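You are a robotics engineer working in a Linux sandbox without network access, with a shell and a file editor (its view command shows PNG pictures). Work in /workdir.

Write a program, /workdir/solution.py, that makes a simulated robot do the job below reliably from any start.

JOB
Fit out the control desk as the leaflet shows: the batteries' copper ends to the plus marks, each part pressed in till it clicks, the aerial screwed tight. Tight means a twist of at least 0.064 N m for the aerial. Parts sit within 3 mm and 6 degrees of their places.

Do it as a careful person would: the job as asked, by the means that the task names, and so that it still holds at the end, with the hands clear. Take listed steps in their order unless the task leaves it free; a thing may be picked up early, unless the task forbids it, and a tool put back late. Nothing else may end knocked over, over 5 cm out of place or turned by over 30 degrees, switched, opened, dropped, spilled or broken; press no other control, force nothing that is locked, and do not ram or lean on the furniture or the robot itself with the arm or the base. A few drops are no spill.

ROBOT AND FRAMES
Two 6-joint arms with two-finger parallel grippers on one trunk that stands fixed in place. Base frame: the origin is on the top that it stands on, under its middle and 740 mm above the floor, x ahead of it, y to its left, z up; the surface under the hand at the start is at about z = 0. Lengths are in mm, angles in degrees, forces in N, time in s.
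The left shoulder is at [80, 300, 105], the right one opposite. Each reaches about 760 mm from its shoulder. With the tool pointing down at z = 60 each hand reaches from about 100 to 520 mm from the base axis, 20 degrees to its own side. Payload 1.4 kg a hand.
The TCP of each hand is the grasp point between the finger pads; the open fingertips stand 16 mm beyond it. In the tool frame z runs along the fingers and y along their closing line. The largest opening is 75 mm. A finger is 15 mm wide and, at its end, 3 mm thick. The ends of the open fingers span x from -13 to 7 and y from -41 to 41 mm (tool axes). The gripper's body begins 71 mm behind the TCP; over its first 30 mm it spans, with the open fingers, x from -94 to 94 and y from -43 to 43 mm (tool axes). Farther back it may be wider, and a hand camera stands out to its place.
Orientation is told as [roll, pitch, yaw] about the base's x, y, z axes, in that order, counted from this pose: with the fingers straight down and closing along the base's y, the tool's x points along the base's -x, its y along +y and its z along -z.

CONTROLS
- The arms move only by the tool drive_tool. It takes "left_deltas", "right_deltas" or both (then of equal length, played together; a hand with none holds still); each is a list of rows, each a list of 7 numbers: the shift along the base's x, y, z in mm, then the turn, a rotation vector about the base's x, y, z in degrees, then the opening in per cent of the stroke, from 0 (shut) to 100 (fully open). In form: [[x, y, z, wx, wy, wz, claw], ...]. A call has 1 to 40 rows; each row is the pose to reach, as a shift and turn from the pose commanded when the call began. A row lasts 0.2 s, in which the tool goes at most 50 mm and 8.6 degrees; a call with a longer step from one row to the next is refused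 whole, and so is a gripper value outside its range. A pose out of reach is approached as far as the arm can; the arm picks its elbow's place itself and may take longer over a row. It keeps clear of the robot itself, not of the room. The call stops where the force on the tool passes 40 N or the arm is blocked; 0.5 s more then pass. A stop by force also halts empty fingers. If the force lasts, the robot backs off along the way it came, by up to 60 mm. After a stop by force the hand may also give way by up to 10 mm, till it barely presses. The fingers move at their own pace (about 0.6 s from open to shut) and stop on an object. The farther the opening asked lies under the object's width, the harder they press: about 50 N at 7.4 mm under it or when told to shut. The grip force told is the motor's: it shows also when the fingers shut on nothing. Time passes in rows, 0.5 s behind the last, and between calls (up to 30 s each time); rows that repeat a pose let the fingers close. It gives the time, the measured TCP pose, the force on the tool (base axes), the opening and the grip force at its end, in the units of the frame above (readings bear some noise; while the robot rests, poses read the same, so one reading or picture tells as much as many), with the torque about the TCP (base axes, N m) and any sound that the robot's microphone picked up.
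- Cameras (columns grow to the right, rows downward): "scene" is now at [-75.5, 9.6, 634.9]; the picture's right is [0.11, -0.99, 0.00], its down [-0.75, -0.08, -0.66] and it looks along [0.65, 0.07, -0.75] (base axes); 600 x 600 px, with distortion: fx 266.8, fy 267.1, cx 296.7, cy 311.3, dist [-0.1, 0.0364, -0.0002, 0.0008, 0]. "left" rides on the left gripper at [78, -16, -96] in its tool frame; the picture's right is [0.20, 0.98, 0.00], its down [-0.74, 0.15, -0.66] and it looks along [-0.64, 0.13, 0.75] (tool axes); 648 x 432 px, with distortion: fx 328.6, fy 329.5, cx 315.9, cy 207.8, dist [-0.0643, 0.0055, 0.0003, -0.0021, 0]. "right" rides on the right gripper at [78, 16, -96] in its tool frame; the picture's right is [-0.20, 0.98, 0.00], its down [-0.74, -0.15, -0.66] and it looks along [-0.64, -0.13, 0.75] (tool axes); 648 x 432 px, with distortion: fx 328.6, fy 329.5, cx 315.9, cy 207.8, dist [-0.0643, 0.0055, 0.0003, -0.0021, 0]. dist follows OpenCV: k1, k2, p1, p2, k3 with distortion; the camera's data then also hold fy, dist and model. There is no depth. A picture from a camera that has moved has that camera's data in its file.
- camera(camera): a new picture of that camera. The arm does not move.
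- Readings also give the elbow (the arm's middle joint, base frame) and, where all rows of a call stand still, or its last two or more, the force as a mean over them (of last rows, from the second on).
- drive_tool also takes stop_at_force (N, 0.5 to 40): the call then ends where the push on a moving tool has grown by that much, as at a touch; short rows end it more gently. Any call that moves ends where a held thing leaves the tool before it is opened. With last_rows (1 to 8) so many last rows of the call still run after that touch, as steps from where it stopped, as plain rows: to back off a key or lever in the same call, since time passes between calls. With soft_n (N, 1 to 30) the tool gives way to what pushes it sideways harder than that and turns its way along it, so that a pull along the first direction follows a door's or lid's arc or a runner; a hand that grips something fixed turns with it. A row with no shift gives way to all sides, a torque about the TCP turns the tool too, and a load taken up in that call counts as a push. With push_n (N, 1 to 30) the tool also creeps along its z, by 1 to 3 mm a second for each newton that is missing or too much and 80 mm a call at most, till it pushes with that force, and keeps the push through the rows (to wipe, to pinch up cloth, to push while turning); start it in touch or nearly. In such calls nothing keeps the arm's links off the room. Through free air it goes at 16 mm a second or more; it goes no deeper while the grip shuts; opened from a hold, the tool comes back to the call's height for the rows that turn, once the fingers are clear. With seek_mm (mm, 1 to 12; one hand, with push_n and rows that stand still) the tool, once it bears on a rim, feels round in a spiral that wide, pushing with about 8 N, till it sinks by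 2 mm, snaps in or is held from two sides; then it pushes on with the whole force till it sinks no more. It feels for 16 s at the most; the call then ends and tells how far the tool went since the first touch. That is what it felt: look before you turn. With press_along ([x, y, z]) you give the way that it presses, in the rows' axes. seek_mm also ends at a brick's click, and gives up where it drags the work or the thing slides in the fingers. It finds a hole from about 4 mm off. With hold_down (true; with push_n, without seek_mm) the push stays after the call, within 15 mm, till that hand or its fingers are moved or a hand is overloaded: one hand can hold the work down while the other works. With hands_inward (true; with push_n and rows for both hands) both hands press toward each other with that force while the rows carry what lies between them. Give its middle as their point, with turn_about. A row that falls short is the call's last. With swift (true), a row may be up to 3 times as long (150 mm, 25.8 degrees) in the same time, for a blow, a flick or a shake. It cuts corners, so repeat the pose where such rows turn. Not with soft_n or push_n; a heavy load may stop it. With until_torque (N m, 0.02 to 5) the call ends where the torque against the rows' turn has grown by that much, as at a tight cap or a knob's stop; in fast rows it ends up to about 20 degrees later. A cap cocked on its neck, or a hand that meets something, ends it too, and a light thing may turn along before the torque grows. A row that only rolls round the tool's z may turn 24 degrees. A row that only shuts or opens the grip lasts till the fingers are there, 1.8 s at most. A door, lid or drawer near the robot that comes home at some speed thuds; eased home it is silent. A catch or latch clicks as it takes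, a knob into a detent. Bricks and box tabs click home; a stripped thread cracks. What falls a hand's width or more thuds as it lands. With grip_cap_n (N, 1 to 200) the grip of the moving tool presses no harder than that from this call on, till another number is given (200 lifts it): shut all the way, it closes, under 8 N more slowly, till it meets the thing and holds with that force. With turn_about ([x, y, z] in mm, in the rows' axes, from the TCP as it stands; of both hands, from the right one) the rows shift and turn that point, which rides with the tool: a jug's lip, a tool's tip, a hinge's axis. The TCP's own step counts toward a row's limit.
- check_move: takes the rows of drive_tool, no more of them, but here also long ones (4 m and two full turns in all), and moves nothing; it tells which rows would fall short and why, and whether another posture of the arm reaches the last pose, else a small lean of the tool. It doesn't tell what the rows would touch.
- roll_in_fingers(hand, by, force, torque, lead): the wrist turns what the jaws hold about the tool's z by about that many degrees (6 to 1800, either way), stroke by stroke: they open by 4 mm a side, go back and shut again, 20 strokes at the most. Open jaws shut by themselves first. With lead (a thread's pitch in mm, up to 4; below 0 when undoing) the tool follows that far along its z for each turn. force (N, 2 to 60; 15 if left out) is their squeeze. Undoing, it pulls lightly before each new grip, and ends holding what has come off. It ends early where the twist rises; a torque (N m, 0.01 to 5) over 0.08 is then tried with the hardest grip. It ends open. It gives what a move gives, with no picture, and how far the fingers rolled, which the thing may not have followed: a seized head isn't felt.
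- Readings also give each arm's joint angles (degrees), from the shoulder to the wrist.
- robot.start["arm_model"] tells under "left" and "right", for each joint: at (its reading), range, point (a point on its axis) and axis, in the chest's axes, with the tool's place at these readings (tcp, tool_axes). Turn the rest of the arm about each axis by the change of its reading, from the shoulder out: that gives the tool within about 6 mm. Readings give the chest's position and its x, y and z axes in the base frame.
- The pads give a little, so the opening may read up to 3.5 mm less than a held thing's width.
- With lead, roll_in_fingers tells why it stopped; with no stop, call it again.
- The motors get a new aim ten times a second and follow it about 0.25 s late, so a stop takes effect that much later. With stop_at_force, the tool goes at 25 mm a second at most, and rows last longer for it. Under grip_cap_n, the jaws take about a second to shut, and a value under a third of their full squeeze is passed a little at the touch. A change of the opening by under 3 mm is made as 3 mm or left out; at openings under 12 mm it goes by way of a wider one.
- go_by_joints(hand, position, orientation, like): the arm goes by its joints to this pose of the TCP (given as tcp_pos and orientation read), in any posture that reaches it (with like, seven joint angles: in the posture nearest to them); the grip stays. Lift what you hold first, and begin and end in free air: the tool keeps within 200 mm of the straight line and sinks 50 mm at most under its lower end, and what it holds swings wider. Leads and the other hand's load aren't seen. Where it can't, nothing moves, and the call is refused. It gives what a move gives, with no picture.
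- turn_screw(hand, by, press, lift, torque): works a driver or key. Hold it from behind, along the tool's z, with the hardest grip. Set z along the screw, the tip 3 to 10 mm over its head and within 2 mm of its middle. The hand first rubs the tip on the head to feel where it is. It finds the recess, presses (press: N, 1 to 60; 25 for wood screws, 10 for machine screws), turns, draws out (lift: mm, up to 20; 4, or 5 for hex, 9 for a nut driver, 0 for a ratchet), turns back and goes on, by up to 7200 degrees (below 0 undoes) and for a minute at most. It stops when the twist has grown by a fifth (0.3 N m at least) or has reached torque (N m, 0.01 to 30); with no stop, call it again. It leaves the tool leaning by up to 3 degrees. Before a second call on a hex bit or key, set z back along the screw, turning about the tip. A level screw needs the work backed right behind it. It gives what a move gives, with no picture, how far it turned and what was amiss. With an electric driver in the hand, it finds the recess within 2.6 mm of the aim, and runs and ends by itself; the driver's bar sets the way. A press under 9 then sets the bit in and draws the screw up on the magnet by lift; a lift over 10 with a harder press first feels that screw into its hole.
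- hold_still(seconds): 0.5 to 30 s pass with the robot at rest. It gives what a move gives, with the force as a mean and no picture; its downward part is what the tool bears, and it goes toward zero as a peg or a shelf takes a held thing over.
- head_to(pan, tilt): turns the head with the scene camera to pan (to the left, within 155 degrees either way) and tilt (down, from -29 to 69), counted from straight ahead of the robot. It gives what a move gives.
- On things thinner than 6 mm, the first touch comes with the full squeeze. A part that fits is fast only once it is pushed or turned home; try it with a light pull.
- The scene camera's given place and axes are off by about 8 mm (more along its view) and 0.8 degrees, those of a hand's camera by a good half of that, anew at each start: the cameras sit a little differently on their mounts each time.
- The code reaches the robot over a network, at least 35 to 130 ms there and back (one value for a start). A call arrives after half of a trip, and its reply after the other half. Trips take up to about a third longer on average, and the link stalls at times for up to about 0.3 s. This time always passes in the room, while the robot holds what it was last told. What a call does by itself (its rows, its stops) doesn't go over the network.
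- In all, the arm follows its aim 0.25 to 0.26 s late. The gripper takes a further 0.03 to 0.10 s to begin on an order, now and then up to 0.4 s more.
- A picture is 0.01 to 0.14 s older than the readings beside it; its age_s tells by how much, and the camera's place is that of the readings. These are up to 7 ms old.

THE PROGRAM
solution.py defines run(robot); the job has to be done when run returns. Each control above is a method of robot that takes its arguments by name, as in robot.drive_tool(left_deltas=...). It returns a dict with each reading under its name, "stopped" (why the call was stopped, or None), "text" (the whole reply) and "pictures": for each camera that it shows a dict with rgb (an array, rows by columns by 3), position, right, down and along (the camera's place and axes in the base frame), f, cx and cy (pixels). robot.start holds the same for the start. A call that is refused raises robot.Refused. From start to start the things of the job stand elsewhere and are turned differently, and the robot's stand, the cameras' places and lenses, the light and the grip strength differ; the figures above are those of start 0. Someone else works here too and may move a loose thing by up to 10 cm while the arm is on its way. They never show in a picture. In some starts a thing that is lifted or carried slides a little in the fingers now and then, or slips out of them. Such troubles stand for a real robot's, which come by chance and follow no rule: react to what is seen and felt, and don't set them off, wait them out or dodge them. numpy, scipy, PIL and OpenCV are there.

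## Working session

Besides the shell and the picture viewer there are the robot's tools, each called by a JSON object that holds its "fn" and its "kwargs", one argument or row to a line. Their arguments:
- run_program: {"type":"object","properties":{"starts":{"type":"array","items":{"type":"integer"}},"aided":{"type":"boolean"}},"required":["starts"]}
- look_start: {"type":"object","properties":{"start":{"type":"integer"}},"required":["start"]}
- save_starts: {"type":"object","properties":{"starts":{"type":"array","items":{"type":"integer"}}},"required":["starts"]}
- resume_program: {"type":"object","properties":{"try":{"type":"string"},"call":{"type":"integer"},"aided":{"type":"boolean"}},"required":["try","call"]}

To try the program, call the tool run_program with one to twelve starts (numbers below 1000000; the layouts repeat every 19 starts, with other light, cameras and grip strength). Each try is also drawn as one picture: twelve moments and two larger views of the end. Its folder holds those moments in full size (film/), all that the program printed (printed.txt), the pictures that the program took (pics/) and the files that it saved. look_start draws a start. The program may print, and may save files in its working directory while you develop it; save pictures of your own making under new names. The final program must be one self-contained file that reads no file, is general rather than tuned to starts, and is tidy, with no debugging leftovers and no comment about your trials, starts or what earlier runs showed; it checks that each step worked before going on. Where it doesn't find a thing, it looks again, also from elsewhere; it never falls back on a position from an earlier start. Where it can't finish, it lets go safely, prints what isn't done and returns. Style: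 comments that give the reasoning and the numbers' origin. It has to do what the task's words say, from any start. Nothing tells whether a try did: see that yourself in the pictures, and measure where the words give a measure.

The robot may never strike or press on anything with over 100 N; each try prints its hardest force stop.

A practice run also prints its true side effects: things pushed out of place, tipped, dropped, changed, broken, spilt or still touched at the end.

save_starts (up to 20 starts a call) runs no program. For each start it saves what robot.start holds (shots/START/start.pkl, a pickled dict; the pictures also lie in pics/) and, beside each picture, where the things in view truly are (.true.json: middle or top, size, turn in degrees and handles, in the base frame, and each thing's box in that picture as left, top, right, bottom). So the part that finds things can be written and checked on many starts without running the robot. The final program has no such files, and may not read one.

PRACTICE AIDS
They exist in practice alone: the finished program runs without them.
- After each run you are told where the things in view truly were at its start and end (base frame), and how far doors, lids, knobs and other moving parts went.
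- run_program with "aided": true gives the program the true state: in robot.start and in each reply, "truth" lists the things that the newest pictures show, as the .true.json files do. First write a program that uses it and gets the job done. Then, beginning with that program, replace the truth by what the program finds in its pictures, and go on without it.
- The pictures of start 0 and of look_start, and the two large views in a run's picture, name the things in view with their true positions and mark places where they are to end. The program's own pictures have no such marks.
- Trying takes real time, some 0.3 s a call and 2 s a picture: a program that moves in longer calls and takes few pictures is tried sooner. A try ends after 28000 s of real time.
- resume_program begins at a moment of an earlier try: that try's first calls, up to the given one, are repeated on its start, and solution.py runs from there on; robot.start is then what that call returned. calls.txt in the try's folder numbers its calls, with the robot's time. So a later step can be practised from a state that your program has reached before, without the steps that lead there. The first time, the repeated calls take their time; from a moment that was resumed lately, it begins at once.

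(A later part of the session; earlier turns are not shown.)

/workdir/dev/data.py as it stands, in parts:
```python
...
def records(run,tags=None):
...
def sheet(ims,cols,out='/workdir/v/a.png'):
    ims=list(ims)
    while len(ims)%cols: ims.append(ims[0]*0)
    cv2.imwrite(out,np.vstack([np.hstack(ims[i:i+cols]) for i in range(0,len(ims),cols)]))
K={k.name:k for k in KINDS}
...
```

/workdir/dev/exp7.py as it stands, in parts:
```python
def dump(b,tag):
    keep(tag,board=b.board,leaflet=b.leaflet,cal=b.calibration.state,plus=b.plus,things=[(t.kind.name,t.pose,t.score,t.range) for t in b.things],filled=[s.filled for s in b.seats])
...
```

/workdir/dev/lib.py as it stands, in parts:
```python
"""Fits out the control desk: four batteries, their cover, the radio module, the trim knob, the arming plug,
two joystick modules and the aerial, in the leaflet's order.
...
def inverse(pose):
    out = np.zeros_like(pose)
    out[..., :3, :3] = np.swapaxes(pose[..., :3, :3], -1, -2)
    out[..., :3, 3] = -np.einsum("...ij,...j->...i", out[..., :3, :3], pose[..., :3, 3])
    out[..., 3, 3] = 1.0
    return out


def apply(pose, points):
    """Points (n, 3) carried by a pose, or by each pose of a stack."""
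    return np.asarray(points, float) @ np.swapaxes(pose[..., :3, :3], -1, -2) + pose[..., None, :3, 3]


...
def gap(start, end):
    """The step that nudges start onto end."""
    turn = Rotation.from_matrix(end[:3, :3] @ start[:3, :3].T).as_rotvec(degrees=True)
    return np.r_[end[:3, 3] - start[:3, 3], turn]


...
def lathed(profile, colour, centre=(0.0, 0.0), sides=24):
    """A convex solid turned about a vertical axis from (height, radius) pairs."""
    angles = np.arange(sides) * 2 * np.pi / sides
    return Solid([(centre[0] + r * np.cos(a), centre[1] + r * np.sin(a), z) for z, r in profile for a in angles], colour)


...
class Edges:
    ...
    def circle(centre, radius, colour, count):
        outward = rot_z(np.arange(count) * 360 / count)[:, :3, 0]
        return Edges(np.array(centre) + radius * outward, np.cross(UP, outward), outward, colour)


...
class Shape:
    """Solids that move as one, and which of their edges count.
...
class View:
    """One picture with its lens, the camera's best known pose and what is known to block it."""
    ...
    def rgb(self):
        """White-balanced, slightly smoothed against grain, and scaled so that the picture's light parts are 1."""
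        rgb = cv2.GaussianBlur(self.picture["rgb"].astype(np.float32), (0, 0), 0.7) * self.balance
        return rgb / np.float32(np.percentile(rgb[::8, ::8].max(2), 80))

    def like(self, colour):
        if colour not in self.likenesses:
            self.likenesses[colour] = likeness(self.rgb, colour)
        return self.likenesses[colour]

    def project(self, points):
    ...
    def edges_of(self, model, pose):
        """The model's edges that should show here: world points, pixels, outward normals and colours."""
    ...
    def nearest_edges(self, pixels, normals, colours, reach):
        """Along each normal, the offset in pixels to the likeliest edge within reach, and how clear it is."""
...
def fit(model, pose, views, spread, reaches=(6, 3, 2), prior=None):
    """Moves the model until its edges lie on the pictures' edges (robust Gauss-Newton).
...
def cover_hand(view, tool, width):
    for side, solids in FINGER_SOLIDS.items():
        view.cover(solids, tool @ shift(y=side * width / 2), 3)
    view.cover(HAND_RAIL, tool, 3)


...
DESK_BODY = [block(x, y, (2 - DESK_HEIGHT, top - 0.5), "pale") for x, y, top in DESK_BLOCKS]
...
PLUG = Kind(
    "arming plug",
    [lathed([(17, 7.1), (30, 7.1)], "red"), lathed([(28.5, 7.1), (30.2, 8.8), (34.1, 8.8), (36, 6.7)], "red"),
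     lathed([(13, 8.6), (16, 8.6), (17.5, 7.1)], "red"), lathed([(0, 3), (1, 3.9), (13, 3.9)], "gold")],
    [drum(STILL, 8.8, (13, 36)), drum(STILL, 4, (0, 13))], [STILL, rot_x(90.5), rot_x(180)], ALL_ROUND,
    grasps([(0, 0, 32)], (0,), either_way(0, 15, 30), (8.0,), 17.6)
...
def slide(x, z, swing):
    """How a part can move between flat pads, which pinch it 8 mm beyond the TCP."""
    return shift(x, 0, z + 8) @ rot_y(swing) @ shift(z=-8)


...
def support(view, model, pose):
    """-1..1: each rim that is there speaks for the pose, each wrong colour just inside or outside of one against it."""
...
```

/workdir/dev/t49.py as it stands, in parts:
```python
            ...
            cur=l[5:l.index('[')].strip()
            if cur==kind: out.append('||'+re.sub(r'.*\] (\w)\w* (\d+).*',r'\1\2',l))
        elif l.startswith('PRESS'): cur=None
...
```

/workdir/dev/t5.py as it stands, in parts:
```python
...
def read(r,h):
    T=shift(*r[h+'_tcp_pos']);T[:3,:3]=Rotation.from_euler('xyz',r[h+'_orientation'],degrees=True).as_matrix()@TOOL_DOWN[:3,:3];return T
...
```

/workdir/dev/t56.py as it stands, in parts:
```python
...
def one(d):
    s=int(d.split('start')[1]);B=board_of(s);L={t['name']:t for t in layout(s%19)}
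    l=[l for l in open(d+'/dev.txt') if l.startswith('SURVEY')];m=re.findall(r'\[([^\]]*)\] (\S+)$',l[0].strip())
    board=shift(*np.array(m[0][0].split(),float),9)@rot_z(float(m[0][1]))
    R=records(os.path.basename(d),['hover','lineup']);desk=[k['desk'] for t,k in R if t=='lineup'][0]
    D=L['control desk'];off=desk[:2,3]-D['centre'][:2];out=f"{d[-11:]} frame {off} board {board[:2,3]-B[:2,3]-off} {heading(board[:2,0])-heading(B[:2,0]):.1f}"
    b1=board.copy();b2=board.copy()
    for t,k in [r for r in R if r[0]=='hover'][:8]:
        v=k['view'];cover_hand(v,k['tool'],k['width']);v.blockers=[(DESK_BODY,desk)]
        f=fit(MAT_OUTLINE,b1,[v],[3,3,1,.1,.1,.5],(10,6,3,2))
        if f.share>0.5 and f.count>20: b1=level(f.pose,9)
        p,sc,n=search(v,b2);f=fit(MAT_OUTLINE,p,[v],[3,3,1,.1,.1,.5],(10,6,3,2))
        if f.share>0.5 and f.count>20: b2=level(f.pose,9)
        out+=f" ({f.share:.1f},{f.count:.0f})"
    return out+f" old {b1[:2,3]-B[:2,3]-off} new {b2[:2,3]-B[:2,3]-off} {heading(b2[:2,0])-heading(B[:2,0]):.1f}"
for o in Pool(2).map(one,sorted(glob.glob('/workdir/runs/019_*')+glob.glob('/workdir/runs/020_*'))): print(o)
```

View /workdir/v/a.png

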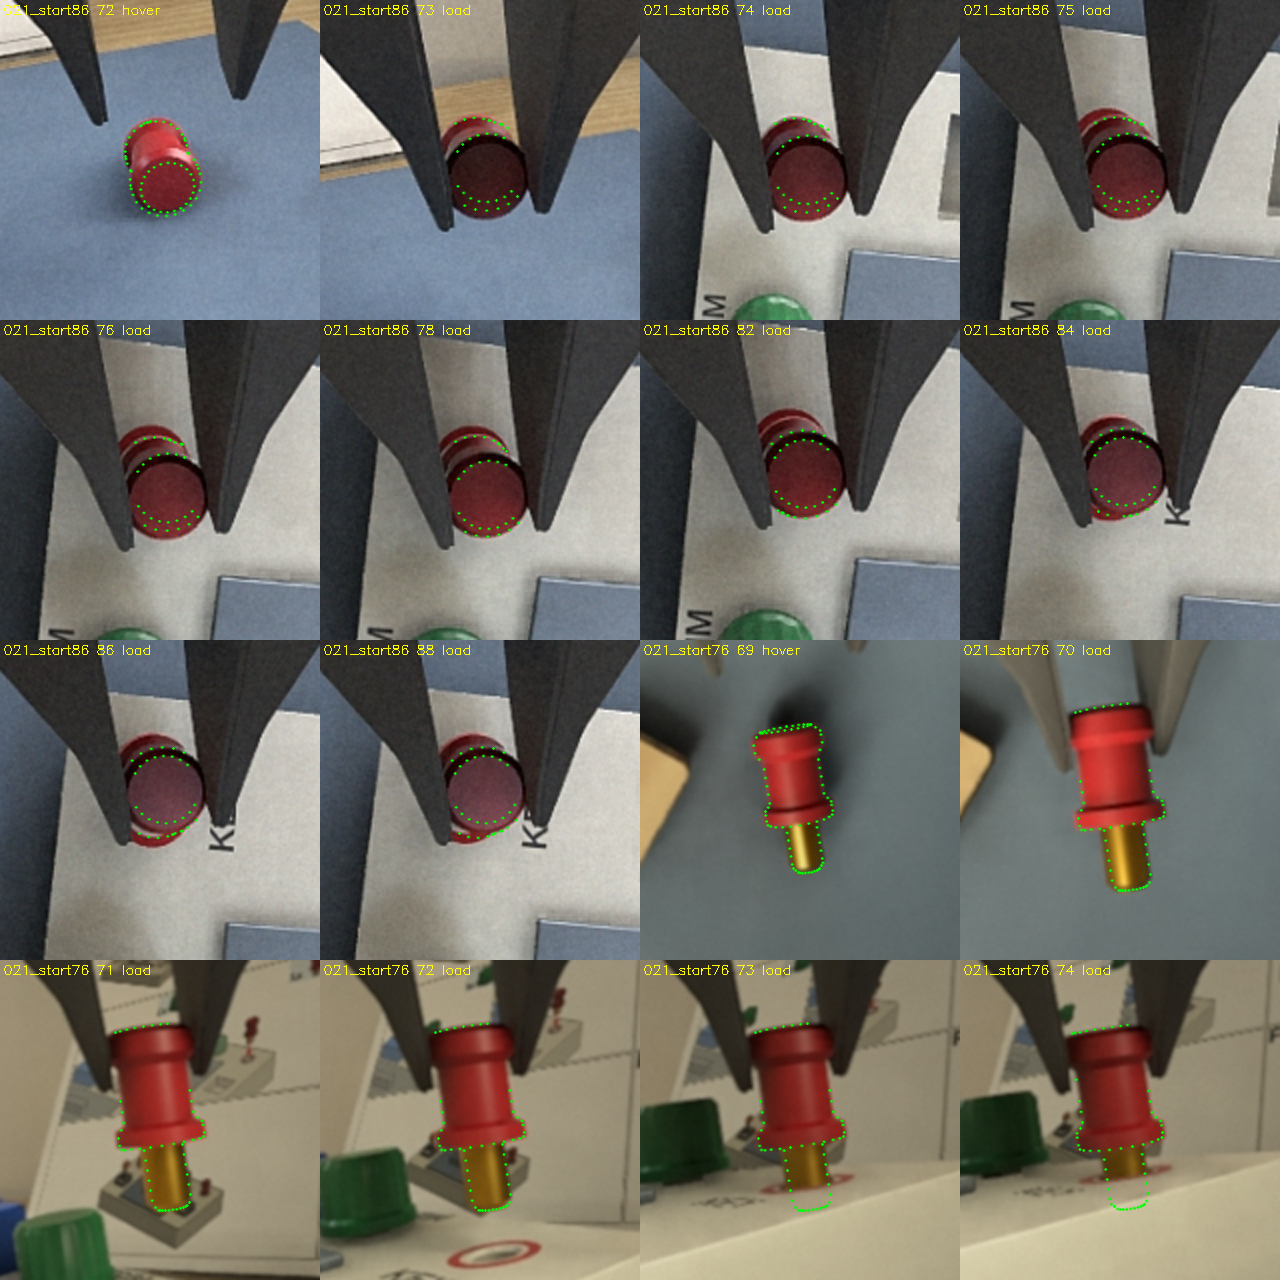

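```bash
cd /workdir/dev; cat ../src/25_colours.py ../src/30_vision.py
```

```text
# ---------------------------------------------------------------------------
# Colours, after a white balance on the desk's top. Hue is what glints and shadows
# change least, so most colours are a band of hue and a least saturation.
# ---------------------------------------------------------------------------

COLOURS = {  # middle hue, half width, saturation from which it begins to count, and counts fully
    "copper": (27, 9, 0.42, 0.58), "orange": (20, 10, 0.30, 0.48), "gold": (46, 9, 0.36, 0.48),
    "red": (356, 13, 0.25, 0.45), "green": (135, 35, 0.18, 0.35), "blue": (222, 18, 0.36, 0.50),
    "mat": (213, 25, 0.10, 0.18)}


def neutralising(pixels):
    """The gains that make these pixels' middle colour grey."""
    logs = np.log(pixels.reshape(-1, 3) + 4.0)
    return np.exp(np.median(logs[:, 1:2] - logs, 0))


def likeness(rgb, colour):
    """0..1: how much white-balanced pixels look like one of the things' colours."""
    hsv = cv2.cvtColor(np.ascontiguousarray(rgb, np.float32).reshape(1, -1, 3), cv2.COLOR_RGB2HSV)
    hue, saturation, value = np.moveaxis(hsv.reshape(rgb.shape), -1, 0)
    if colour == "dark":
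        return ramp(value, 0.52, 0.30) * ramp(saturation, 0.50, 0.30)
    if colour == "dim":  # a dark thing in any light
        return ramp(value, 0.90, 0.60) * ramp(saturation, 0.50, 0.30)
    if colour == "pale":
        return ramp(saturation, 0.24, 0.14) * ramp(value, 0.45, 0.6)
    if colour == "slate":  # the cover: the mat's hue at about half its saturation, or a glint
        return ramp(saturation, 0.28, 0.20) * ramp(rgb[..., 2] - rgb[..., 0], -0.03, 0.03) * ramp(value, 0.25, 0.40)
    middle, half, faint, full = COLOURS[colour]
    return ramp(abs((hue - middle + 180) % 360 - 180), half + 5, half - 2) * ramp(saturation, faint, full) * ramp(value, 0.06, 0.14)


# ---------------------------------------------------------------------------
# Pictures, and fitting a model's edges to them
# ---------------------------------------------------------------------------


class View:
    """One picture with its lens, the camera's best known pose and what is known to block it."""

    def __init__(self, picture, pose=None, balance=(1.0, 1.0, 1.0)):
        self.picture = picture
        self.told = np.eye(4)
        self.told[:3] = np.array([picture[k] for k in ("right", "down", "along", "position")]).T
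        self.told[:3, :3] = Rotation.from_matrix(self.told[:3, :3]).as_matrix()
        self.pose = self.told if pose is None else pose
        self.balance = np.array(balance, np.float32)
        self.size = np.array(picture["rgb"].shape[1::-1])
        self.focal = np.array([picture["f"], picture.get("fy", picture["f"])])
        self.centre = np.array([picture["cx"], picture["cy"]])
        self.distortion = np.array(picture.get("dist", np.zeros(5)), float)
        self.blocked = np.zeros(self.size[::-1], np.uint8)  # pixels covered by the hand
        self.blockers = []  # (solids, pose) of other things in the way
        self.likenesses = {}

    @property
    def eye(self):
        return self.pose[:3, 3]

    @cached_property
    def rgb(self):
        """White-balanced, slightly smoothed against grain, and scaled so that the picture's light parts are 1."""
        rgb = cv2.GaussianBlur(self.picture["rgb"].astype(np.float32), (0, 0), 0.7) * self.balance
        return rgb / np.float32(np.percentile(rgb[::8, ::8].max(2), 80))

    def like(self, colour):
        if colour not in self.likenesses:
            self.likenesses[colour] = likeness(self.rgb, colour)
        return self.likenesses[colour]

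    def project(self, points):
        local = (points - self.eye) @ self.pose[:3, :3]
        depth = np.maximum(local[..., 2], 1.0)
        x, y = local[..., 0] / depth, local[..., 1] / depth
        k1, k2, p1, p2, k3 = self.distortion
        r = np.minimum(x * x + y * y, 3.0)  # the polynomial only holds a little way past the corners
        radial = 1 + r * (k1 + r * (k2 + r * k3))
        return np.stack([x * radial + 2 * p1 * x * y + p2 * (r + 2 * x * x),
                         y * radial + 2 * p2 * x * y + p1 * (r + 2 * y * y)], -1) * self.focal + self.centre

    def rays(self, pixels):
        lens = np.array([[self.focal[0], 0, self.centre[0]], [0, self.focal[1], self.centre[1]], [0, 0, 1]])
        flat = cv2.undistortPoints(np.array(pixels, float).reshape(-1, 1, 2), lens, self.distortion)[:, 0]
        return unit(np.c_[flat, np.ones(len(flat))] @ self.pose[:3, :3].T)

    def on_plane(self, pixels, z):
        """Where the pixels' rays meet the level plane at height z."""
        rays = self.rays(pixels)
        return self.eye + rays * ((z - self.eye[2]) / np.minimum(rays[:, 2], -1e-3))[:, None]

    def lookup(self, image, pixels):
        """The image's values at the nearest pixels."""
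        index = np.clip(pixels + 0.5, 0, self.size - 1).astype(np.intp)
        return image[index[..., 1], index[..., 0]]

    def shows(self, pixels):
        """Which pixels lie in the picture and aren't covered by the hand."""
        return ((pixels > 3) & (pixels < self.size - 4)).all(-1) & (self.lookup(self.blocked, pixels) == 0)

    def sees(self, points):
        """Which points are in the picture with nothing known in the way."""
        shown = self.shows(self.project(points))
        for solids, where in self.blockers:
            shown[shown] = ~hidden_by(solids, where, points[shown], self.eye, 0.0)
        return shown

    def cover(self, solids, pose, margin):
        """Marks the solids' outline, grown by margin pixels, as blocked."""
        mask = np.zeros_like(self.blocked)
        for solid in solids:
            outline = self.project(apply(pose, np.r_[solid.corners, solid.samples[::4, 0]]))
            cv2.fillConvexPoly(mask, cv2.convexHull(np.clip(outline, -2000, 2000).round().astype(np.int32)), 1)
        self.blocked |= cv2.dilate(mask, np.ones((2 * margin + 1,) * 2, np.uint8))

    def edges_of(self, model, pose):
        """The model's edges that should show here: world points, pixels, outward normals and colours."""
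        edges = model.edges(apply(inverse(pose), [self.eye])[0])
        points = apply(pose, edges.points)
        pixels = self.project(points)
        along = self.project(apply(pose, edges.points + 0.1 * edges.along)) - pixels
        outward = self.project(apply(pose, edges.points + 0.1 * edges.outward)) - pixels
        normals = unit(along[:, ::-1] * [1, -1])
        normals *= np.where(np.sum(normals * outward, 1) < 0, -1, 1)[:, None]
        shown = self.sees(points)
        return points[shown], pixels[shown], normals[shown], edges.colours[shown]

    def nearest_edges(self, pixels, normals, colours, reach):
        """Along each normal, the offset in pixels to the likeliest edge within reach, and how clear it is."""
        offsets = np.arange(-reach - 2.0, reach + 2.01, 0.5)
        line = pixels[:, None] + normals[:, None] * offsets[:, None]
        sideways = (normals[:, ::-1] * [1, -1])[:, None]
        profile = sum(cv2.remap(self.rgb, (line + k * sideways).astype(np.float32), None, cv2.INTER_LINEAR,
                                borderMode=cv2.BORDER_REPLICATE) for k in (-1.2, 0, 1.2)) / 3
        change = norm(profile[:, 5:-3] - profile[:, 3:-5])
        contrast = change / np.sqrt(profile[:, 4:-4].mean(2) + 0.05)
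        offsets, rank = offsets[4:-4], np.sqrt(contrast)
        for colour in set(colours):
            chosen = colours == colour
            rank[chosen] *= edge_likeness(profile[chosen, :-8], profile[chosen, 8:], colour)
        peak = (change[:, 1:-1] >= change[:, :-2]) & (change[:, 1:-1] >= change[:, 2:])
        best = 1 + np.argmax(rank[:, 1:-1] * peak * np.exp(-0.7 * (offsets[1:-1] / reach) ** 2), 1)
        row = np.arange(len(best))
        a, b, c = change[row, best - 1], change[row, best], change[row, best + 1]
        found = offsets[best] + np.clip(0.25 * (a - c) / np.minimum(a - 2 * b + c, -1e-6), -0.25, 0.25)
        clear = ramp(rank[row, best], 0.10, 0.20) * peak[row, best - 1]
        return found, clear * self.shows(pixels + normals * found[:, None])


def ramp(value, zero, one):
    return np.clip((value - zero) / (one - zero), 0, 1)


def edge_likeness(inside, outside, colour):
    """How well the colours on the two sides of an edge suit the rim of a thing of this colour."""
    if colour in ("any", "slate"):
        return 1.0
    if colour == "darker":
        return 0.3 + 0.7 * (outside.sum(-1) > inside.sum(-1))
    if colour == "dark":
        return 0.3 + 0.7 * (outside.max(-1) > inside.max(-1)) * ramp(inside.max(-1), 0.8, 0.45)
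    own, other = likeness(inside, colour), likeness(outside, colour)
    return 0.3 + 0.7 * ramp(own - other, 0.0, 0.5)


class Fit:
    """A fitted pose, the share and the number of its edge points that were found, and its certainty."""

    def __init__(self, pose, share=0.0, count=0.0, information=None):
        self.pose, self.share, self.count, self.information = pose, share, count, information
        self.score, self.view = share, None


EDGE_NOISE = 0.8  # px; more than the scatter, as neighbouring edge points err alike


def fit(model, pose, views, spread, reaches=(6, 3, 2), prior=None):
    """Moves the model until its edges lie on the pictures' edges (robust Gauss-Newton).

    spread: how far the pose may stray from the prior (the starting pose if left out), either
    six standard deviations (shift, turn; base axes) or an information matrix.
    """
    prior = pose if prior is None else prior
    trust = np.diag(1.0 / np.square(spread)) if np.ndim(spread) == 1 else spread
    result = Fit(pose)
    for reach in reaches:
        slopes, misses, weights = [], [], []
        for view in views:
            points, pixels, normals, colours = view.edges_of(model, pose)
            if len(points) == 0:
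                continue
            found, clear = view.nearest_edges(pixels, normals, colours, reach)
            slope = np.stack([np.sum((view.project(points + 0.1 * axis) - pixels) * normals, 1) / 0.1
                              for axis in np.eye(3)], 1)
            slopes.append(np.c_[slope, np.radians(np.cross(points - pose[:3, 3], slope))])
            misses.append(found)
            weights.append(clear)
        if not slopes:
            return Fit(pose)
        slopes, misses, clear = np.concatenate(slopes), np.concatenate(misses), np.concatenate(weights)
        step, pull = np.zeros(6), trust @ gap(pose, prior)
        for scale in np.array([1.0, 0.6, 0.4, 0.25, 0.25]) * reach:
            weights = clear / (1 + ((misses - slopes @ step) / scale) ** 2) ** 2 / EDGE_NOISE**2
            information = slopes.T @ (slopes * weights[:, None])
            step = np.linalg.solve(information + trust, slopes.T @ (weights * misses) + pull)
        pose = nudged(pose, step)
        count = np.sum(clear * ramp(abs(misses - slopes @ step), 1.2, 0.6))
        result = Fit(pose, count / len(clear), count, information)
    return result


def edge_field(view, blur):
    """At each pixel a vector across the edge there, of nearly unit length where the edge is clear."""
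    grey = cv2.GaussianBlur(np.sqrt(view.rgb.mean(2)), (0, 0), blur)
    slope = np.dstack([cv2.Sobel(grey, -1, 1, 0), cv2.Sobel(grey, -1, 0, 1)])
    return slope / (norm(slope)[..., None] + 0.08 / blur)


def edge_scores(view, field, pixels, normals):
    """For stacks of edge pixels: how strongly the picture has edges there that run the same way."""
    return (np.sum(view.lookup(field, pixels) * normals, -1) ** 2 * view.shows(pixels)).sum(-1)


def match_plan(view, image, frame, extent, template, yaws):
    """Slides a template over the image as seen from straight above.

    frame: the level plane that is searched; extent: the ranges of its x and y. template(points, turn) gives
    the weights of points round the thing, which turn takes into its frame. Gives the best pose and its score.
    """
    step = 4.0
    x, y = np.meshgrid(*[np.arange(*span, step) for span in extent], indexing="ij")
    points = apply(frame, np.c_[x.ravel(), y.ravel(), np.zeros(x.size)])
    plan = (view.lookup(image, view.project(points)) * view.sees(points)).reshape(x.shape).astype(np.float32)
    reach = np.arange(-(len(x) // 2), len(x) // 2 + 1) * step
    around = np.c_[(*grid(reach, reach), np.zeros(len(reach) ** 2))]
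    found = []
    for yaw in yaws:
        weights = template(around, rot_z(-yaw)).reshape(len(reach), -1).astype(np.float32)
        match = cv2.filter2D(plan, -1, weights / weights.clip(0).sum(), borderType=cv2.BORDER_CONSTANT)
        found.append((match.max(), x.flat[match.argmax()], y.flat[match.argmax()], yaw))
    score, x, y, yaw = max(found)
    return frame @ shift(x, y) @ rot_z(yaw), score
```

```bash
cd /workdir/dev; sed -n 1,155p ../src/20_shapes.py
```

```text
# ---------------------------------------------------------------------------
# Shapes: everything that is looked for is a union of convex, one-coloured solids
# ---------------------------------------------------------------------------


class Solid:
    """The convex hull of some corners, with points sampled along its edges."""

    def __init__(self, corners, colour, spacing=2.0):
        self.corners, self.colour = np.array(corners, float), colour
        hull = ConvexHull(self.corners)
        self.planes, self.volume = np.unique(hull.equations.round(5), axis=0), hull.volume
        samples = []
        for face, neighbours in enumerate(hull.neighbors):
            for opposite, other in enumerate(neighbours):
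                normals = hull.equations[[face, other], :3]
                if other > face and normals[0] @ normals[1] < 0.9999:
                    a, b = self.corners[np.delete(hull.simplices[face], opposite)]
                    count = max(1, round(norm(b - a) / spacing))
                    samples += [(a + (b - a) * (k + 0.5) / count, unit(b - a), *normals) for k in range(count)]
        self.samples = np.array(samples)  # point, direction, the two faces' normals

    def crossing(self, origins, directions, skin):
        """Where each ray enters and leaves the solid, grown by skin (enters > leaves: a miss)."""
        height = origins @ self.planes[:, :3].T + self.planes[:, 3] - skin
        rate = directions @ self.planes[:, :3].T
        at = -height / np.where(abs(rate) < 1e-9, 1e-9, rate)
        inward = rate <= -1e-9
        return np.where(inward, at, -np.inf).max(1), np.where(inward, np.inf, at).min(1)


def block(x, y, z, colour):
    return Solid(list(itertools.product(x, y, z)), colour)


def chamfered(x, y, z, foot, head, colour):
    """A block whose lower and upper edges are cut back by foot and head."""
    levels = ((z[0], foot), (z[0] + foot, 0), (z[1] - head, 0), (z[1], head))
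    return Solid([(a, b, height) for height, cut in levels
                  for a in (x[0] + cut, x[1] - cut) for b in (y[0] + cut, y[1] - cut)], colour)


def lathed(profile, colour, centre=(0.0, 0.0), sides=24):
    """A convex solid turned about a vertical axis from (height, radius) pairs."""
    angles = np.arange(sides) * 2 * np.pi / sides
    return Solid([(centre[0] + r * np.cos(a), centre[1] + r * np.sin(a), z) for z, r in profile for a in angles], colour)


def hidden_by(solids, pose, points, eye, skin):
    """Which points the solids hide from the eye."""
    back = inverse(pose)
    points, eye = apply(back, points), apply(back, [eye])
    hidden = np.zeros(len(points), bool)
    for solid in solids:
        enters, leaves = solid.crossing(points, eye - points, skin)
        hidden |= (enters < leaves) & (leaves > 0) & (enters < 1)
    return hidden


class Edges:
    """Edge points of a model, in its own frame, as seen from one place.

    outward points from the side that has the named colour to the side that hasn't.
    """

    def __init__(self, points, along, outward, colours):
        self.points, self.along, self.outward = points, along, outward
        self.colours = np.broadcast_to(colours, len(points))

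    def __getitem__(self, chosen):
        return Edges(self.points[chosen], self.along[chosen], self.outward[chosen], self.colours[chosen])

    @staticmethod
    def joined(parts):
        return Edges(*[np.concatenate([getattr(p, name) for p in parts])
                       for name in ("points", "along", "outward", "colours")])

    @staticmethod
    def line(a, b, outward, colour, spacing, margin=0.0):
        a, b = np.array(a, float), np.array(b, float)
        a, b = a + unit(b - a) * margin, b - unit(b - a) * margin
        count = max(1, round(norm(b - a) / spacing))
        points = a + np.outer((np.arange(count) + 0.5) / count, b - a)
        return Edges(points, np.tile(unit(b - a), (count, 1)), np.tile(np.array(outward, float), (count, 1)), colour)

    @staticmethod
    def rectangle(centre, half, colour, spacing, margin=1.5):
        corners = np.array(centre) + np.array([[-1, -1, 0], [1, -1, 0], [1, 1, 0], [-1, 1, 0]]) * [*half, 0]
        return Edges.joined([Edges.line(a, b, np.cross(unit(b - a), UP), colour, spacing, margin)
                             for a, b in zip(corners, np.roll(corners, -1, 0))])

    @staticmethod
    def circle(centre, radius, colour, count):
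        outward = rot_z(np.arange(count) * 360 / count)[:, :3, 0]
        return Edges(np.array(centre) + radius * outward, np.cross(UP, outward), outward, colour)


class Outline:
    """A model whose edges are the same from everywhere."""

    def __init__(self, *edges):
        self.outline = Edges.joined(edges)

    def edges(self, eye):
        return self.outline


class Shape:
    """Solids that move as one, and which of their edges count.

    Besides the outline: with creases, the sharp edges inside it; with lid, the rim of the top face.
    span: only those between these heights.
    """

    def __init__(self, solids, creases=False, lid=False, span=(-np.inf, np.inf)):
        self.solids, self.creases, self.span = solids, creases, span
        self.corners = np.concatenate([solid.corners for solid in solids])
        self.lid = self.corners[:, 2].max() - 0.01 if lid else np.inf

    def edges(self, eye):
        found = []
        for solid in self.solids:
            points, along, first, second = np.swapaxes(solid.samples, 0, 1)
            facing = [np.sum(normals * (eye - points), 1) > 0 for normals in (first, second)]
            rim = facing[0] != facing[1]
            crease = facing[0] & facing[1] & ((np.sum(first * second, 1) < 0.5) & self.creases | (points[:, 2] > self.lid))
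            edges = Edges(points, along, first + second, np.where(rim, solid.colour, "any"))
            edges = edges[(rim | crease) & (points[:, 2] > self.span[0]) & (points[:, 2] < self.span[1])]
            for other in self.solids:
                if other is not solid:
                    # An edge doesn't show behind another solid, nor (unless shaded) before one of its own colour.
                    enters, leaves = other.crossing(edges.points, unit(eye - edges.points), -0.05)
                    blends = other.colour == solid.colour
                    if self.creases and blends:
                        edges.colours = np.where(enters < leaves, "any", edges.colours)
                    edges = edges[(enters > leaves) | (leaves < 0.3) & (self.creases or not blends or edges.points[:, 2] > self.lid)]
            found.append(edges)
        return Edges.joined(found)


def box(pose, x, y, z):
    """A box from its extents in the frame of the pose: (pose of its middle, half sizes)."""
    low, high = np.array([x, y, z], float).T
    return pose @ shift(*(low + high) / 2), (high - low) / 2


def drum(pose, radius, z):
    """A round box about the z axis of the pose: (pose of its middle, [radius, half height])."""
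    return pose @ shift(z=(z[0] + z[1]) / 2), np.array([radius, (z[1] - z[0]) / 2])


def placed(pose, boxes):
    return [(pose @ where, half) for where, half in boxes]
```

```bash
cd /workdir/dev; cat > t66.py <<'E'
from data import *
run,ns=sys.argv[1].split(':');ns=list(map(int,ns.split(',')))
ims=[]
hold=int(sys.argv[2])
for t,k in records(run,['load']):
    v=k['view']
    if v.n not in ns: continue
    kind=K[k['kind']];cover_hand(v,k['tool'],k['width'])
    T=k['tool'];used=inverse(T)@k['pose']
    v.pose=inverse(T)@v.pose
    nom=inverse(kind.holds[hold])
    G=[(x,z,s) for x in np.arange(-4,4.1,0.5) for z in np.arange(-5,5.1,1) for s in range(-16,17,2)]
    S=np.array([support(v,kind.held,slide(*g)@nom) for g in G])
    o=np.argsort(-S)[:6]
    print(v.n,'nom',support(v,kind.held,nom),'used',support(v,kind.held,used),gap(nom,used),[(G[i],round(S[i],2)) for i in o])
    for pose,mode in ((nom,0),(used,0),(slide(*G[o[0]])@nom,0),(nom,1)):
        _,px,_,_=v.edges_of(kind.held,pose)
        c=v.project(apply(nom,[kind.middle]))[0].astype(int)
        im=np.uint8(np.clip(v.rgb[...,::-1]**0.6*255,0,255)) if mode==0 else np.uint8(np.dstack([v.like('red'),v.like('red'),np.maximum(v.like('red'),0.3*v.blocked)])*255)
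        im=cv2.copyMakeBorder(im,40,40,40,40,0)[c[1]:c[1]+80,c[0]:c[0]+80]
        im=cv2.resize(im,None,fx=4,fy=4,interpolation=cv2.INTER_CUBIC)
        for p in px: cv2.circle(im,tuple(int(round(a*4)) for a in (p-c+40+.375)*4),4,(0,255,0),-1,cv2.LINE_AA,2)
        ims.append(im[::-1,::-1].copy())
sheet(ims,4)
E
python3 t66.py 021_start86:73,76,84 8
```

```text
73 nom 0.11924616967639763 used 0.3635354835801167 [ 1.1 -0.1  0.8  0.1  8.3  0.2] [((np.float64(-2.5), np.float64(0.0), 16), np.float64(0.48)), ((np.float64(0.5), np.float64(-4.0), 4), np.float64(0.48)), ((np.float64(-3.0), np.float64(1.0), 16), np.float64(0.46)), ((np.float64(-4.0), np.float64(2.0), 16), np.float64(0.46)), ((np.float64(-3.5), np.float64(1.0), 16), np.float64(0.46)), ((np.float64(0.0), np.float64(-3.0), 4), np.float64(0.44))]
76 nom 0.1787802642040449 used 0.1720200645155073 [ 1.4 -0.1  0.2  0.2  8.1  0.3] [((np.float64(-3.0), np.float64(0.0), -4), np.float64(0.62)), ((np.float64(-4.0), np.float64(2.0), 16), np.float64(0.56)), ((np.float64(-3.0), np.float64(1.0), 16), np.float64(0.56)), ((np.float64(-2.5), np.float64(-1.0), -2), np.float64(0.55)), ((np.float64(-4.0), np.float64(1.0), -4), np.float64(0.55)), ((np.float64(-2.0), np.float64(-1.0), -4), np.float64(0.54))]
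84 nom 0.44565151571307465 used 0.4334409357204402 [ 6.8 -0.1  8.2  0.3 20.6  0.4] [((np.float64(-3.0), np.float64(3.0), 0), np.float64(0.59)), ((np.float64(-2.0), np.float64(1.0), 2), np.float64(0.59)), ((np.float64(-1.0), np.float64(0.0), 2), np.float64(0.59)), ((np.float64(-2.5), np.float64(2.0), 2), np.float64(0.57)), ((np.float64(-3.5), np.float64(3.0), 2), np.float64(0.55)), ((np.float64(-4.0), np.float64(5.0), -2), np.float64(0.54))]
```

View /workdir/v/a.png

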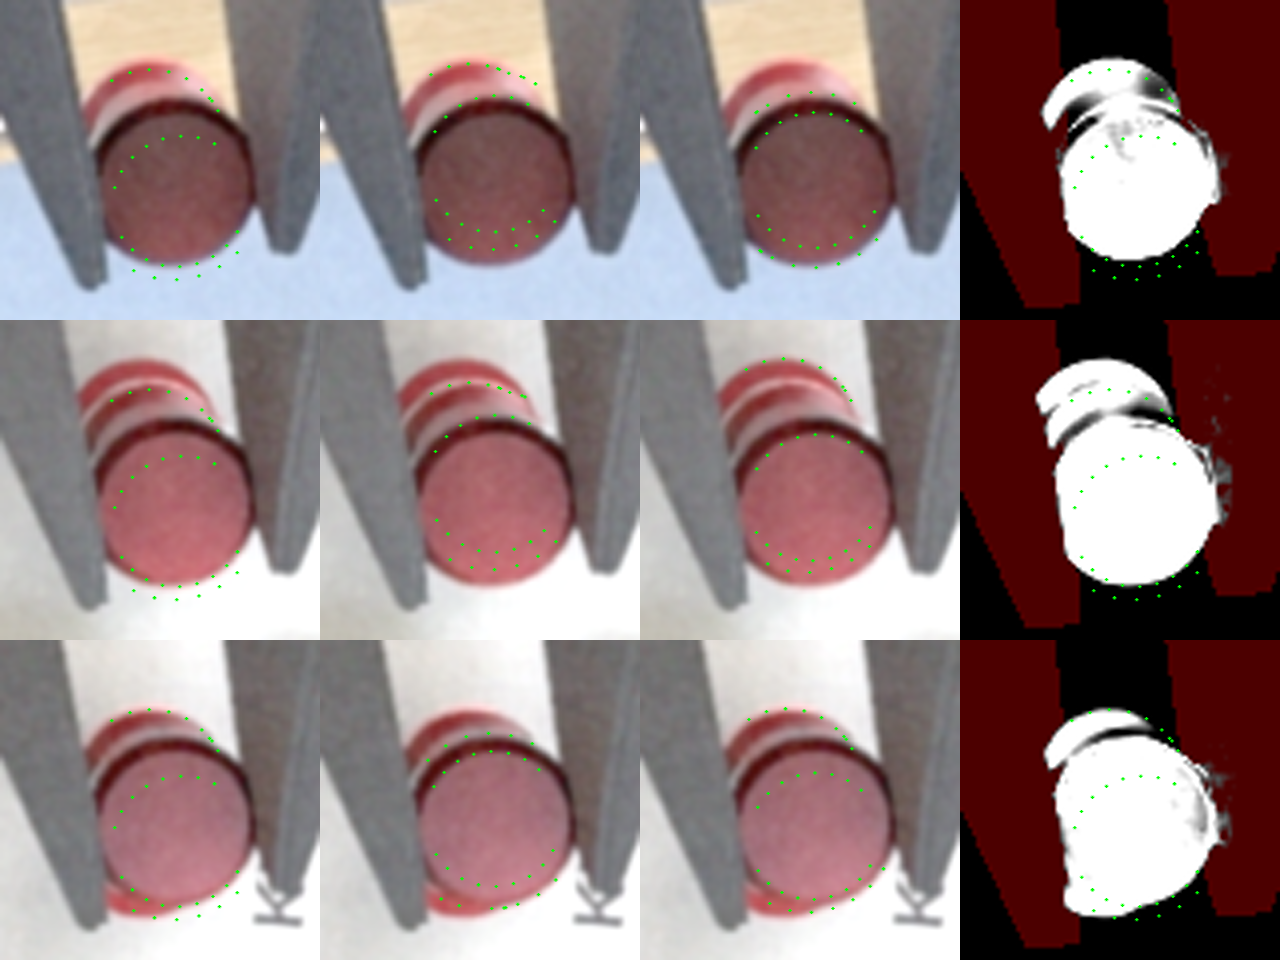

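```bash
cd /workdir/dev; cat > t67.py <<'E'
# collect the plug's in-hand pictures with the hold used
from data import *
import re
out=[]
for d in sorted(glob.glob('/workdir/runs/019_*')+glob.glob('/workdir/runs/02[01]_*')+glob.glob('/workdir/runs/018_*')):
    run=os.path.basename(d)
    L=open(d+'/dev.txt').read().split('\n');cur=None;info={};g=0;last=None
    for l in L:
        if l.startswith('PLAN'):
            cur=int(re.sub(r'.*\] (\w)\w* (\d+).*',r'\2',l)) if 'arming' in l else None;g+=1;stop=l.endswith('True')
        elif l.startswith('PRESS'): cur=None
        m=re.match(r'  #\d+ pic (\d+)',l)
        if m and cur is not None and not stop: last=int(m[1]);info[last]=dict(hold=cur,g=g,tags=[])
        elif cur is not None and last in info and l.startswith(('   touch','   chance','   pressed','SETBACK')) : info[last]['tags'].append(l.strip())
        elif cur is not None and last in info and 'heard:' in l: info[last]['tags'].append('SNAP')
    if not info: continue
    try: R=records(run,['load','lineup'])
    except Exception as e: print(run,e);continue
    desks={k['view'].n:k['desk'] for t,k in R if t=='lineup'}
    for t,k in R:
        v=k['view']
        if t=='load' and v.n in info and k['kind']=='arming plug':
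            out.append(dict(run=run,n=v.n,picture=v.picture,pose=v.pose,balance=v.balance,tool=k['tool'],width=k['width'],used=k['pose'],desk=desks.get(v.n),**info[v.n]))
pickle.dump(out,open('plugs.pkl','wb'))
from collections import Counter
print(len(out),Counter(o['hold'] for o in out))
E
python3 t67.py
```

```text
454 Counter({8: 304, 7: 79, 2: 33, 1: 21, 0: 12, 4: 5})
```

```bash
cd /workdir/dev; cat > t68.py <<'E'
from data import *
D=pickle.load(open('plugs.pkl','rb'))
def mk(o):
    v=View(o['picture'],o['pose'],o['balance']);cover_hand(v,o['tool'],o['width']);v.pose=inverse(o['tool'])@v.pose
    if o['desk'] is not None: v.blockers=[(DESK_BODY,inverse(o['tool'])@o['desk'])]
    return v
def shape(lid=6.7,ch=34.1,cap=8.8,col=8.6,top=36,colz=16,lidedge=True):
    return Shape([lathed([(17, 7.1), (30, 7.1)], "red"), lathed([(28.5, 7.1), (30.2, cap), (ch, cap), (top, lid)], "red"),
     lathed([(13, col), (colz, col), (17.5, 7.1)], "red"), lathed([(0, 3), (1, 3.9), (13, 3.9)], "gold")],lid=lidedge)
def bestpose(v,S,nom,used):
    starts=[used]+[slide(x,0,s)@nom for x in (-3,-1,1) for s in (-10,-4,2,8)]
    ps=[fit(S,p,[v],[2,.3,2,.5,5,.5],(4,3,2,2)).pose for p in starts]
    sc=[support(v,S,p) for p in ps]
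    return ps[np.argmax(sc)],max(sc)
if __name__=='__main__':
    seen={};sel=[]
    for o in D:
        key=(o['run'],o['g'])
        seen[key]=seen.get(key,0)+1
        if seen[key]==2 and o['hold']!=7: sel.append(o)
    print(len(sel));V=[mk(o) for o in sel]
    for kw in [{},dict(lid=7.2,ch=34.4),dict(lid=7.6,ch=34.8),dict(lid=8.0,ch=35.2),dict(lid=7.6,ch=34.8,cap=9),dict(lid=7.6,ch=34.8,cap=9,col=9),dict(lid=7.6,ch=34.8,cap=8.8,col=9)]:
        S=shape(**kw)
        sc=np.array([bestpose(v,S,inverse(PLUG.holds[o['hold']]),inverse(o['tool'])@o['used'])[1] for o,v in zip(sel,V)])
        h=np.array([o['hold'] for o in sel])
        print(kw,'hold8 %.3f'%sc[h==8].mean(),'others %.3f'%sc[h!=8].mean(),flush=True)
E
time python3 t68.py
```

```text
43
{} hold8 0.515 others 0.643
{'lid': 7.2, 'ch': 34.4} hold8 0.586 others 0.699
{'lid': 7.6, 'ch': 34.8} hold8 0.604 others 0.688
{'lid': 8.0, 'ch': 35.2} hold8 0.681 others 0.647
{'lid': 7.6, 'ch': 34.8, 'cap': 9} hold8 0.583 others 0.667
{'lid': 7.6, 'ch': 34.8, 'cap': 9, 'col': 9} hold8 0.578 others 0.667
{'lid': 7.6, 'ch': 34.8, 'cap': 8.8, 'col': 9} hold8 0.610 others 0.703
real	2m49.674s
user	2m47.590s
sys	0m1.058s
```

```bash
cd /workdir/dev; cat > t69.py <<'E'
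from t68 import *
seen={};sel=[]
for o in D:
    key=(o['run'],o['hold']);seen[key]=seen.get(key,0)+1
    if seen[key]==2: sel.append(o)
def sharp(o):
    g=o['picture']['rgb'].mean(2).astype(np.float32);g=cv2.GaussianBlur(g,(0,0),0.6);a=np.hypot(cv2.Sobel(g,-1,1,0),cv2.Sobel(g,-1,0,1));g2=cv2.GaussianBlur(g,(0,0),1.5);b=np.hypot(cv2.Sobel(g2,-1,1,0),cv2.Sobel(g2,-1,0,1))
    return np.percentile(a,99.5)/np.percentile(b,99.5)
ims=[]
for holds,n in (((7,),3),((0,1,2,4),3),((8,),6)):
    for o in sorted([o for o in sel if o['hold'] in holds],key=sharp)[::-1][:n]:
        v=mk(o);used=inverse(o['tool'])@o['used']
        c=v.project(apply(used,[(0,0,25)]))[0].astype(int)
        im=np.uint8(np.clip((v.picture['rgb'][...,::-1]/np.percentile(v.picture['rgb'],90))**0.7*255,0,255))
        im=cv2.copyMakeBorder(im,40,40,40,40,0)[c[1]:c[1]+80,c[0]:c[0]+80]
        im=cv2.resize(im,None,fx=5,fy=5,interpolation=cv2.INTER_CUBIC)[::-1,::-1].copy()
        cv2.putText(im,f"{o['run']} {o['n']} h{o['hold']}",(3,14),0,0.5,(0,255,255),1);ims.append(im)
sheet(ims,3)
E
python3 t69.py
```

```text
(no output)
```

View /workdir/v/a.png

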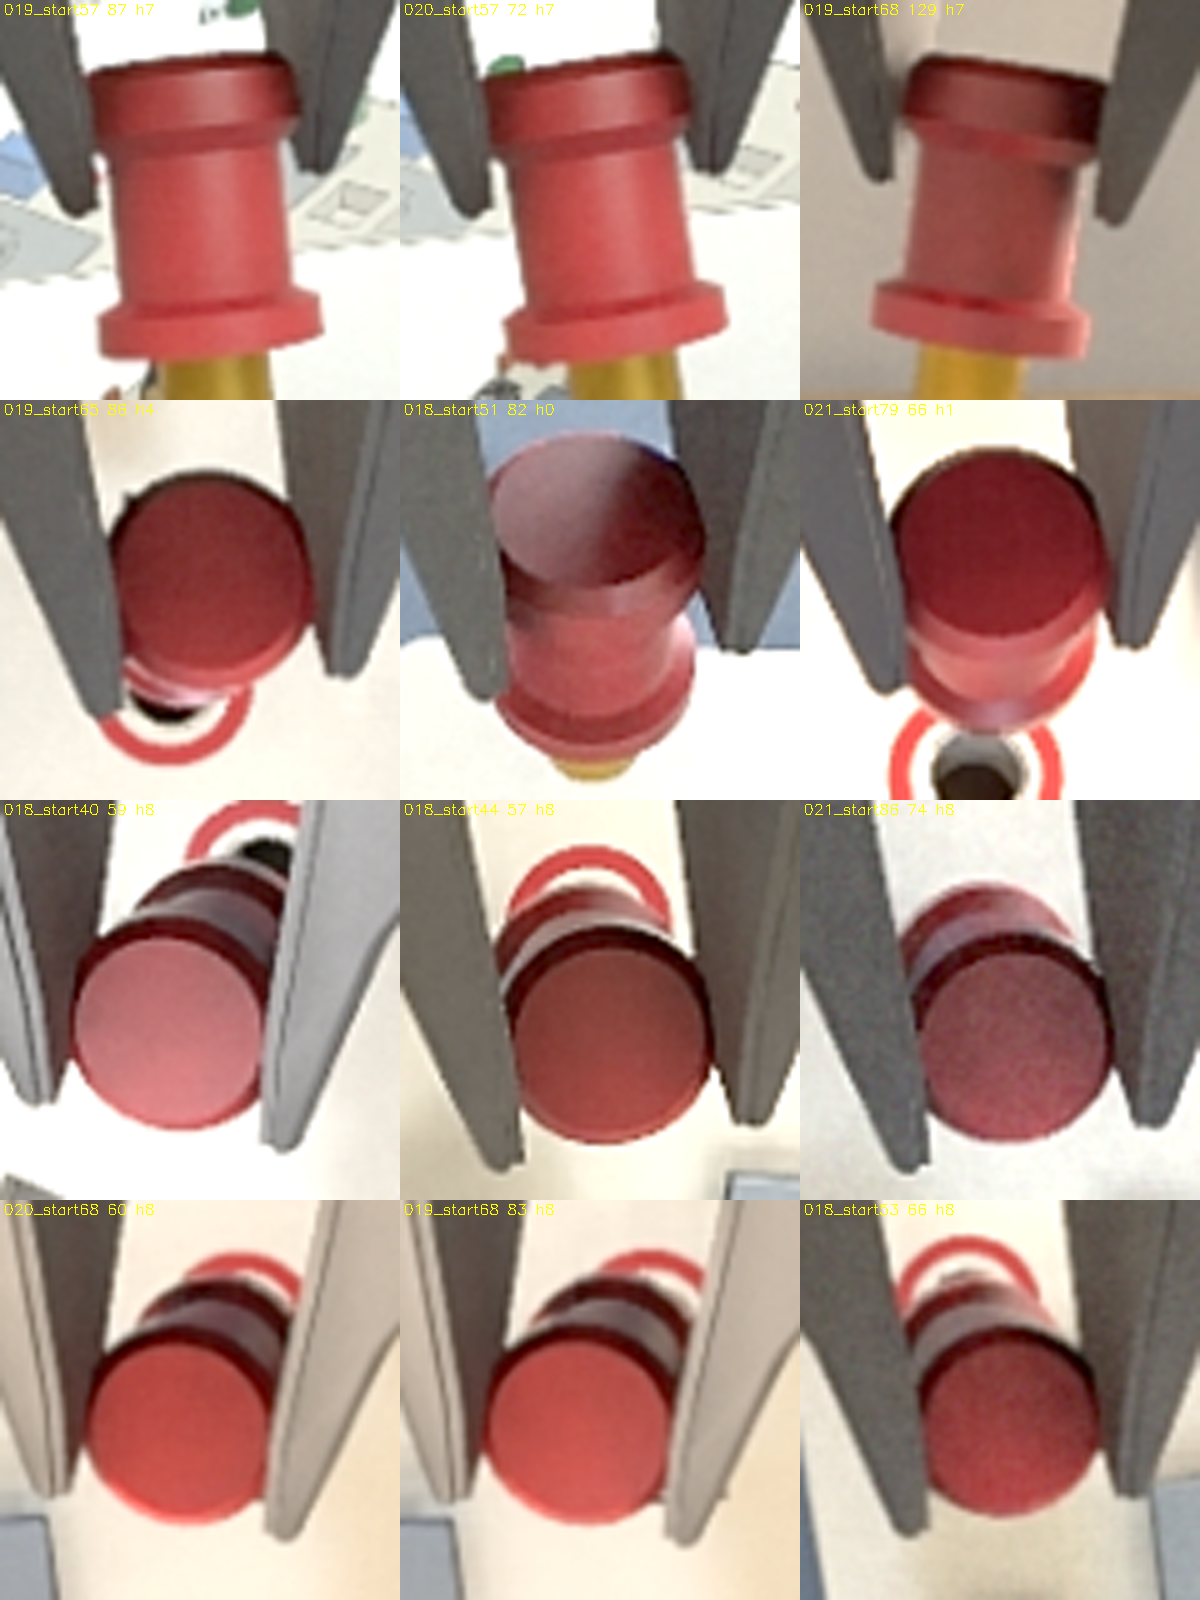

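```bash
cd /workdir/dev; cat > t70.py <<'E'
from t68 import *
seen={};sel=[]
for o in D:
    key=(o['run'],o['g']);seen[key]=seen.get(key,0)+1
    if seen[key] in (1,2): sel.append(o)
V=[mk(o) for o in sel]
def S_(p):
    return Shape([lathed([(p['colz'], p['body']), (p['c0'], p['body'])], "red"), lathed([(p['c0']-p['cone'], p['body']), (p['c0'], p['cap']), (p['top']-p['ch'], p['cap']), (p['top'], p['lid'])], "red"),
     lathed([(13, p['col']), (p['colz'], p['col'])], "red"), lathed([(p['tip'], 3), (p['tip']+1, p['pin']), (13, p['pin'])], "gold")],lid=True)
p=dict(body=7.1,c0=30.2,cone=1.6,cap=8.8,top=36,ch=1,lid=7.8,col=8.8,colz=16,pin=3.9,tip=0)
S=S_(p)
P0=[bestpose(v,S,inverse(PLUG.holds[o['hold']]),inverse(o['tool'])@o['used']) for o,v in zip(sel,V)]
keep=[i for i,(a,b) in enumerate(P0) if b>0.55];print(len(sel),len(keep),flush=True)
poses={i:P0[i][0] for i in keep}
def obj(p,update=False):
    S=S_(p);tot=[]
    for i in keep:
        pose=fit(S,poses[i],[V[i]],[2,.3,2,.5,5,.5],(2,2)).pose
        _,px,nm,col=V[i].edges_of(S,pose);f,c=V[i].nearest_edges(px,nm,col,2)
        tot.append(np.mean(c*np.exp(-0.5*(f/0.45)**2)))
        if update: poses[i]=pose
    return np.mean(tot)
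cur=obj(p,True);print(cur)
for step in (0.3,0.15):
    for k in p:
        for sgn in (1,-1):
            moved=False
            while True:
                q=dict(p);q[k]=round(p[k]+sgn*step,2);o=obj(q)
                if o>cur+0.0005: p=q;cur=obj(p,True);moved=True
                else: break
            if moved: break
    print(cur,p,flush=True)
E
time python3 t70.py
```

```text
114 106
0.6150712623547919
0.759635595509202 {'body': 7.1, 'c0': 32.6, 'cone': 2.2, 'cap': 6.7, 'top': 35.7, 'ch': 1.3, 'lid': 7.8, 'col': 8.8, 'colz': 16.3, 'pin': 4.5, 'tip': 0}
0.7922086658625 {'body': 6.95, 'c0': 32.9, 'cone': 2.5, 'cap': 6.7, 'top': 35.7, 'ch': 1.3, 'lid': 7.8, 'col': 8.95, 'colz': 16.0, 'pin': 4.5, 'tip': -0.3}
real	4m32.062s
user	4m26.299s
sys	0m5.859s
```

```bash
cd /workdir/dev; cat > t71.py <<'E'
from t68 import *
exec(open('t70.py').read().split("p=dict(body")[0].split("from t68 import *")[1])
p=dict(body=7.0,c0=30.2,cone=1.6,cap=8.5,top=36,ch=1,lid=7.7,col=9,colz=16,pin=4.3,tip=0)
S=S_(p)
P0=[bestpose(v,S,inverse(PLUG.holds[o['hold']]),inverse(o['tool'])@o['used']) for o,v in zip(sel,V)]
keep=[i for i,(a,b) in enumerate(P0) if b>0.55];print(len(sel),len(keep),flush=True)
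poses={i:P0[i][0] for i in keep}
H=np.array([sel[i]['hold'] for i in keep])
def obj(p,update=False):
    S=S_(p);tot=[]
    for i in keep:
        pose=fit(S,poses[i],[V[i]],[2,.3,2,.5,5,.5],(2,2)).pose
        _,px,nm,col=V[i].edges_of(S,pose);f,c=V[i].nearest_edges(px,nm,col,2)
        tot.append(np.mean(c*np.exp(-0.5*(f/0.45)**2)))
    tot=np.array(tot)
    return [round(tot[m].mean(),3) for m in (H==8,H==7,H<7)]
print(obj(p))
for k,vals in dict(cap=(8.2,8.35,8.65,8.8),lid=(7.4,7.55,7.85,8),ch=(.6,.8,1.3,1.6),top=(35.4,35.7,36.3),c0=(29.6,30.8,31.4),cone=(1,2.2),col=(8.7,8.85,9.15),colz=(15.5,16.5),pin=(4,4.5,4.7),body=(6.85,7.15),tip=(-.4,.4)).items():
    for x in vals: print(k,x,*obj({**p,k:x}),flush=True)
E
time python3 t71.py
```

```text
114 109
[np.float64(0.652), np.float64(0.693), np.float64(0.659)]
cap 8.2 0.748 0.693 0.688
cap 8.35 0.713 0.693 0.678
cap 8.65 0.604 0.693 0.645
cap 8.8 0.575 0.693 0.629
lid 7.4 0.621 0.695 0.671
lid 7.55 0.611 0.693 0.662
lid 7.85 0.714 0.692 0.649
lid 8 0.746 0.692 0.635
ch 0.6 0.602 0.693 0.635
ch 0.8 0.625 0.693 0.647
ch 1.3 0.697 0.693 0.676
ch 1.6 0.738 0.693 0.682
top 35.4 0.653 0.698 0.65
top 35.7 0.655 0.716 0.66
top 36.3 0.647 0.638 0.646
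c0 29.6 0.651 0.693 0.658
c0 30.8 0.652 0.694 0.658
c0 31.4 0.653 0.693 0.658
cone 1 0.652 0.692 0.659
cone 2.2 0.652 0.693 0.659
col 8.7 0.644 0.67 0.604
col 8.85 0.648 0.69 0.639
col 9.15 0.649 0.671 0.653
colz 15.5 0.648 0.662 0.653
colz 16.5 0.655 0.708 0.657
pin 4 0.652 0.649 0.672
pin 4.5 0.653 0.713 0.638
pin 4.7 0.653 0.673 0.623
body 6.85 0.652 0.663 0.656
body 7.15 0.652 0.688 0.66
tip -0.4 0.653 0.737 0.64
tip 0.4 0.652 0.63 0.671
real	2m44.184s
user	2m34.574s
sys	0m9.424s
```

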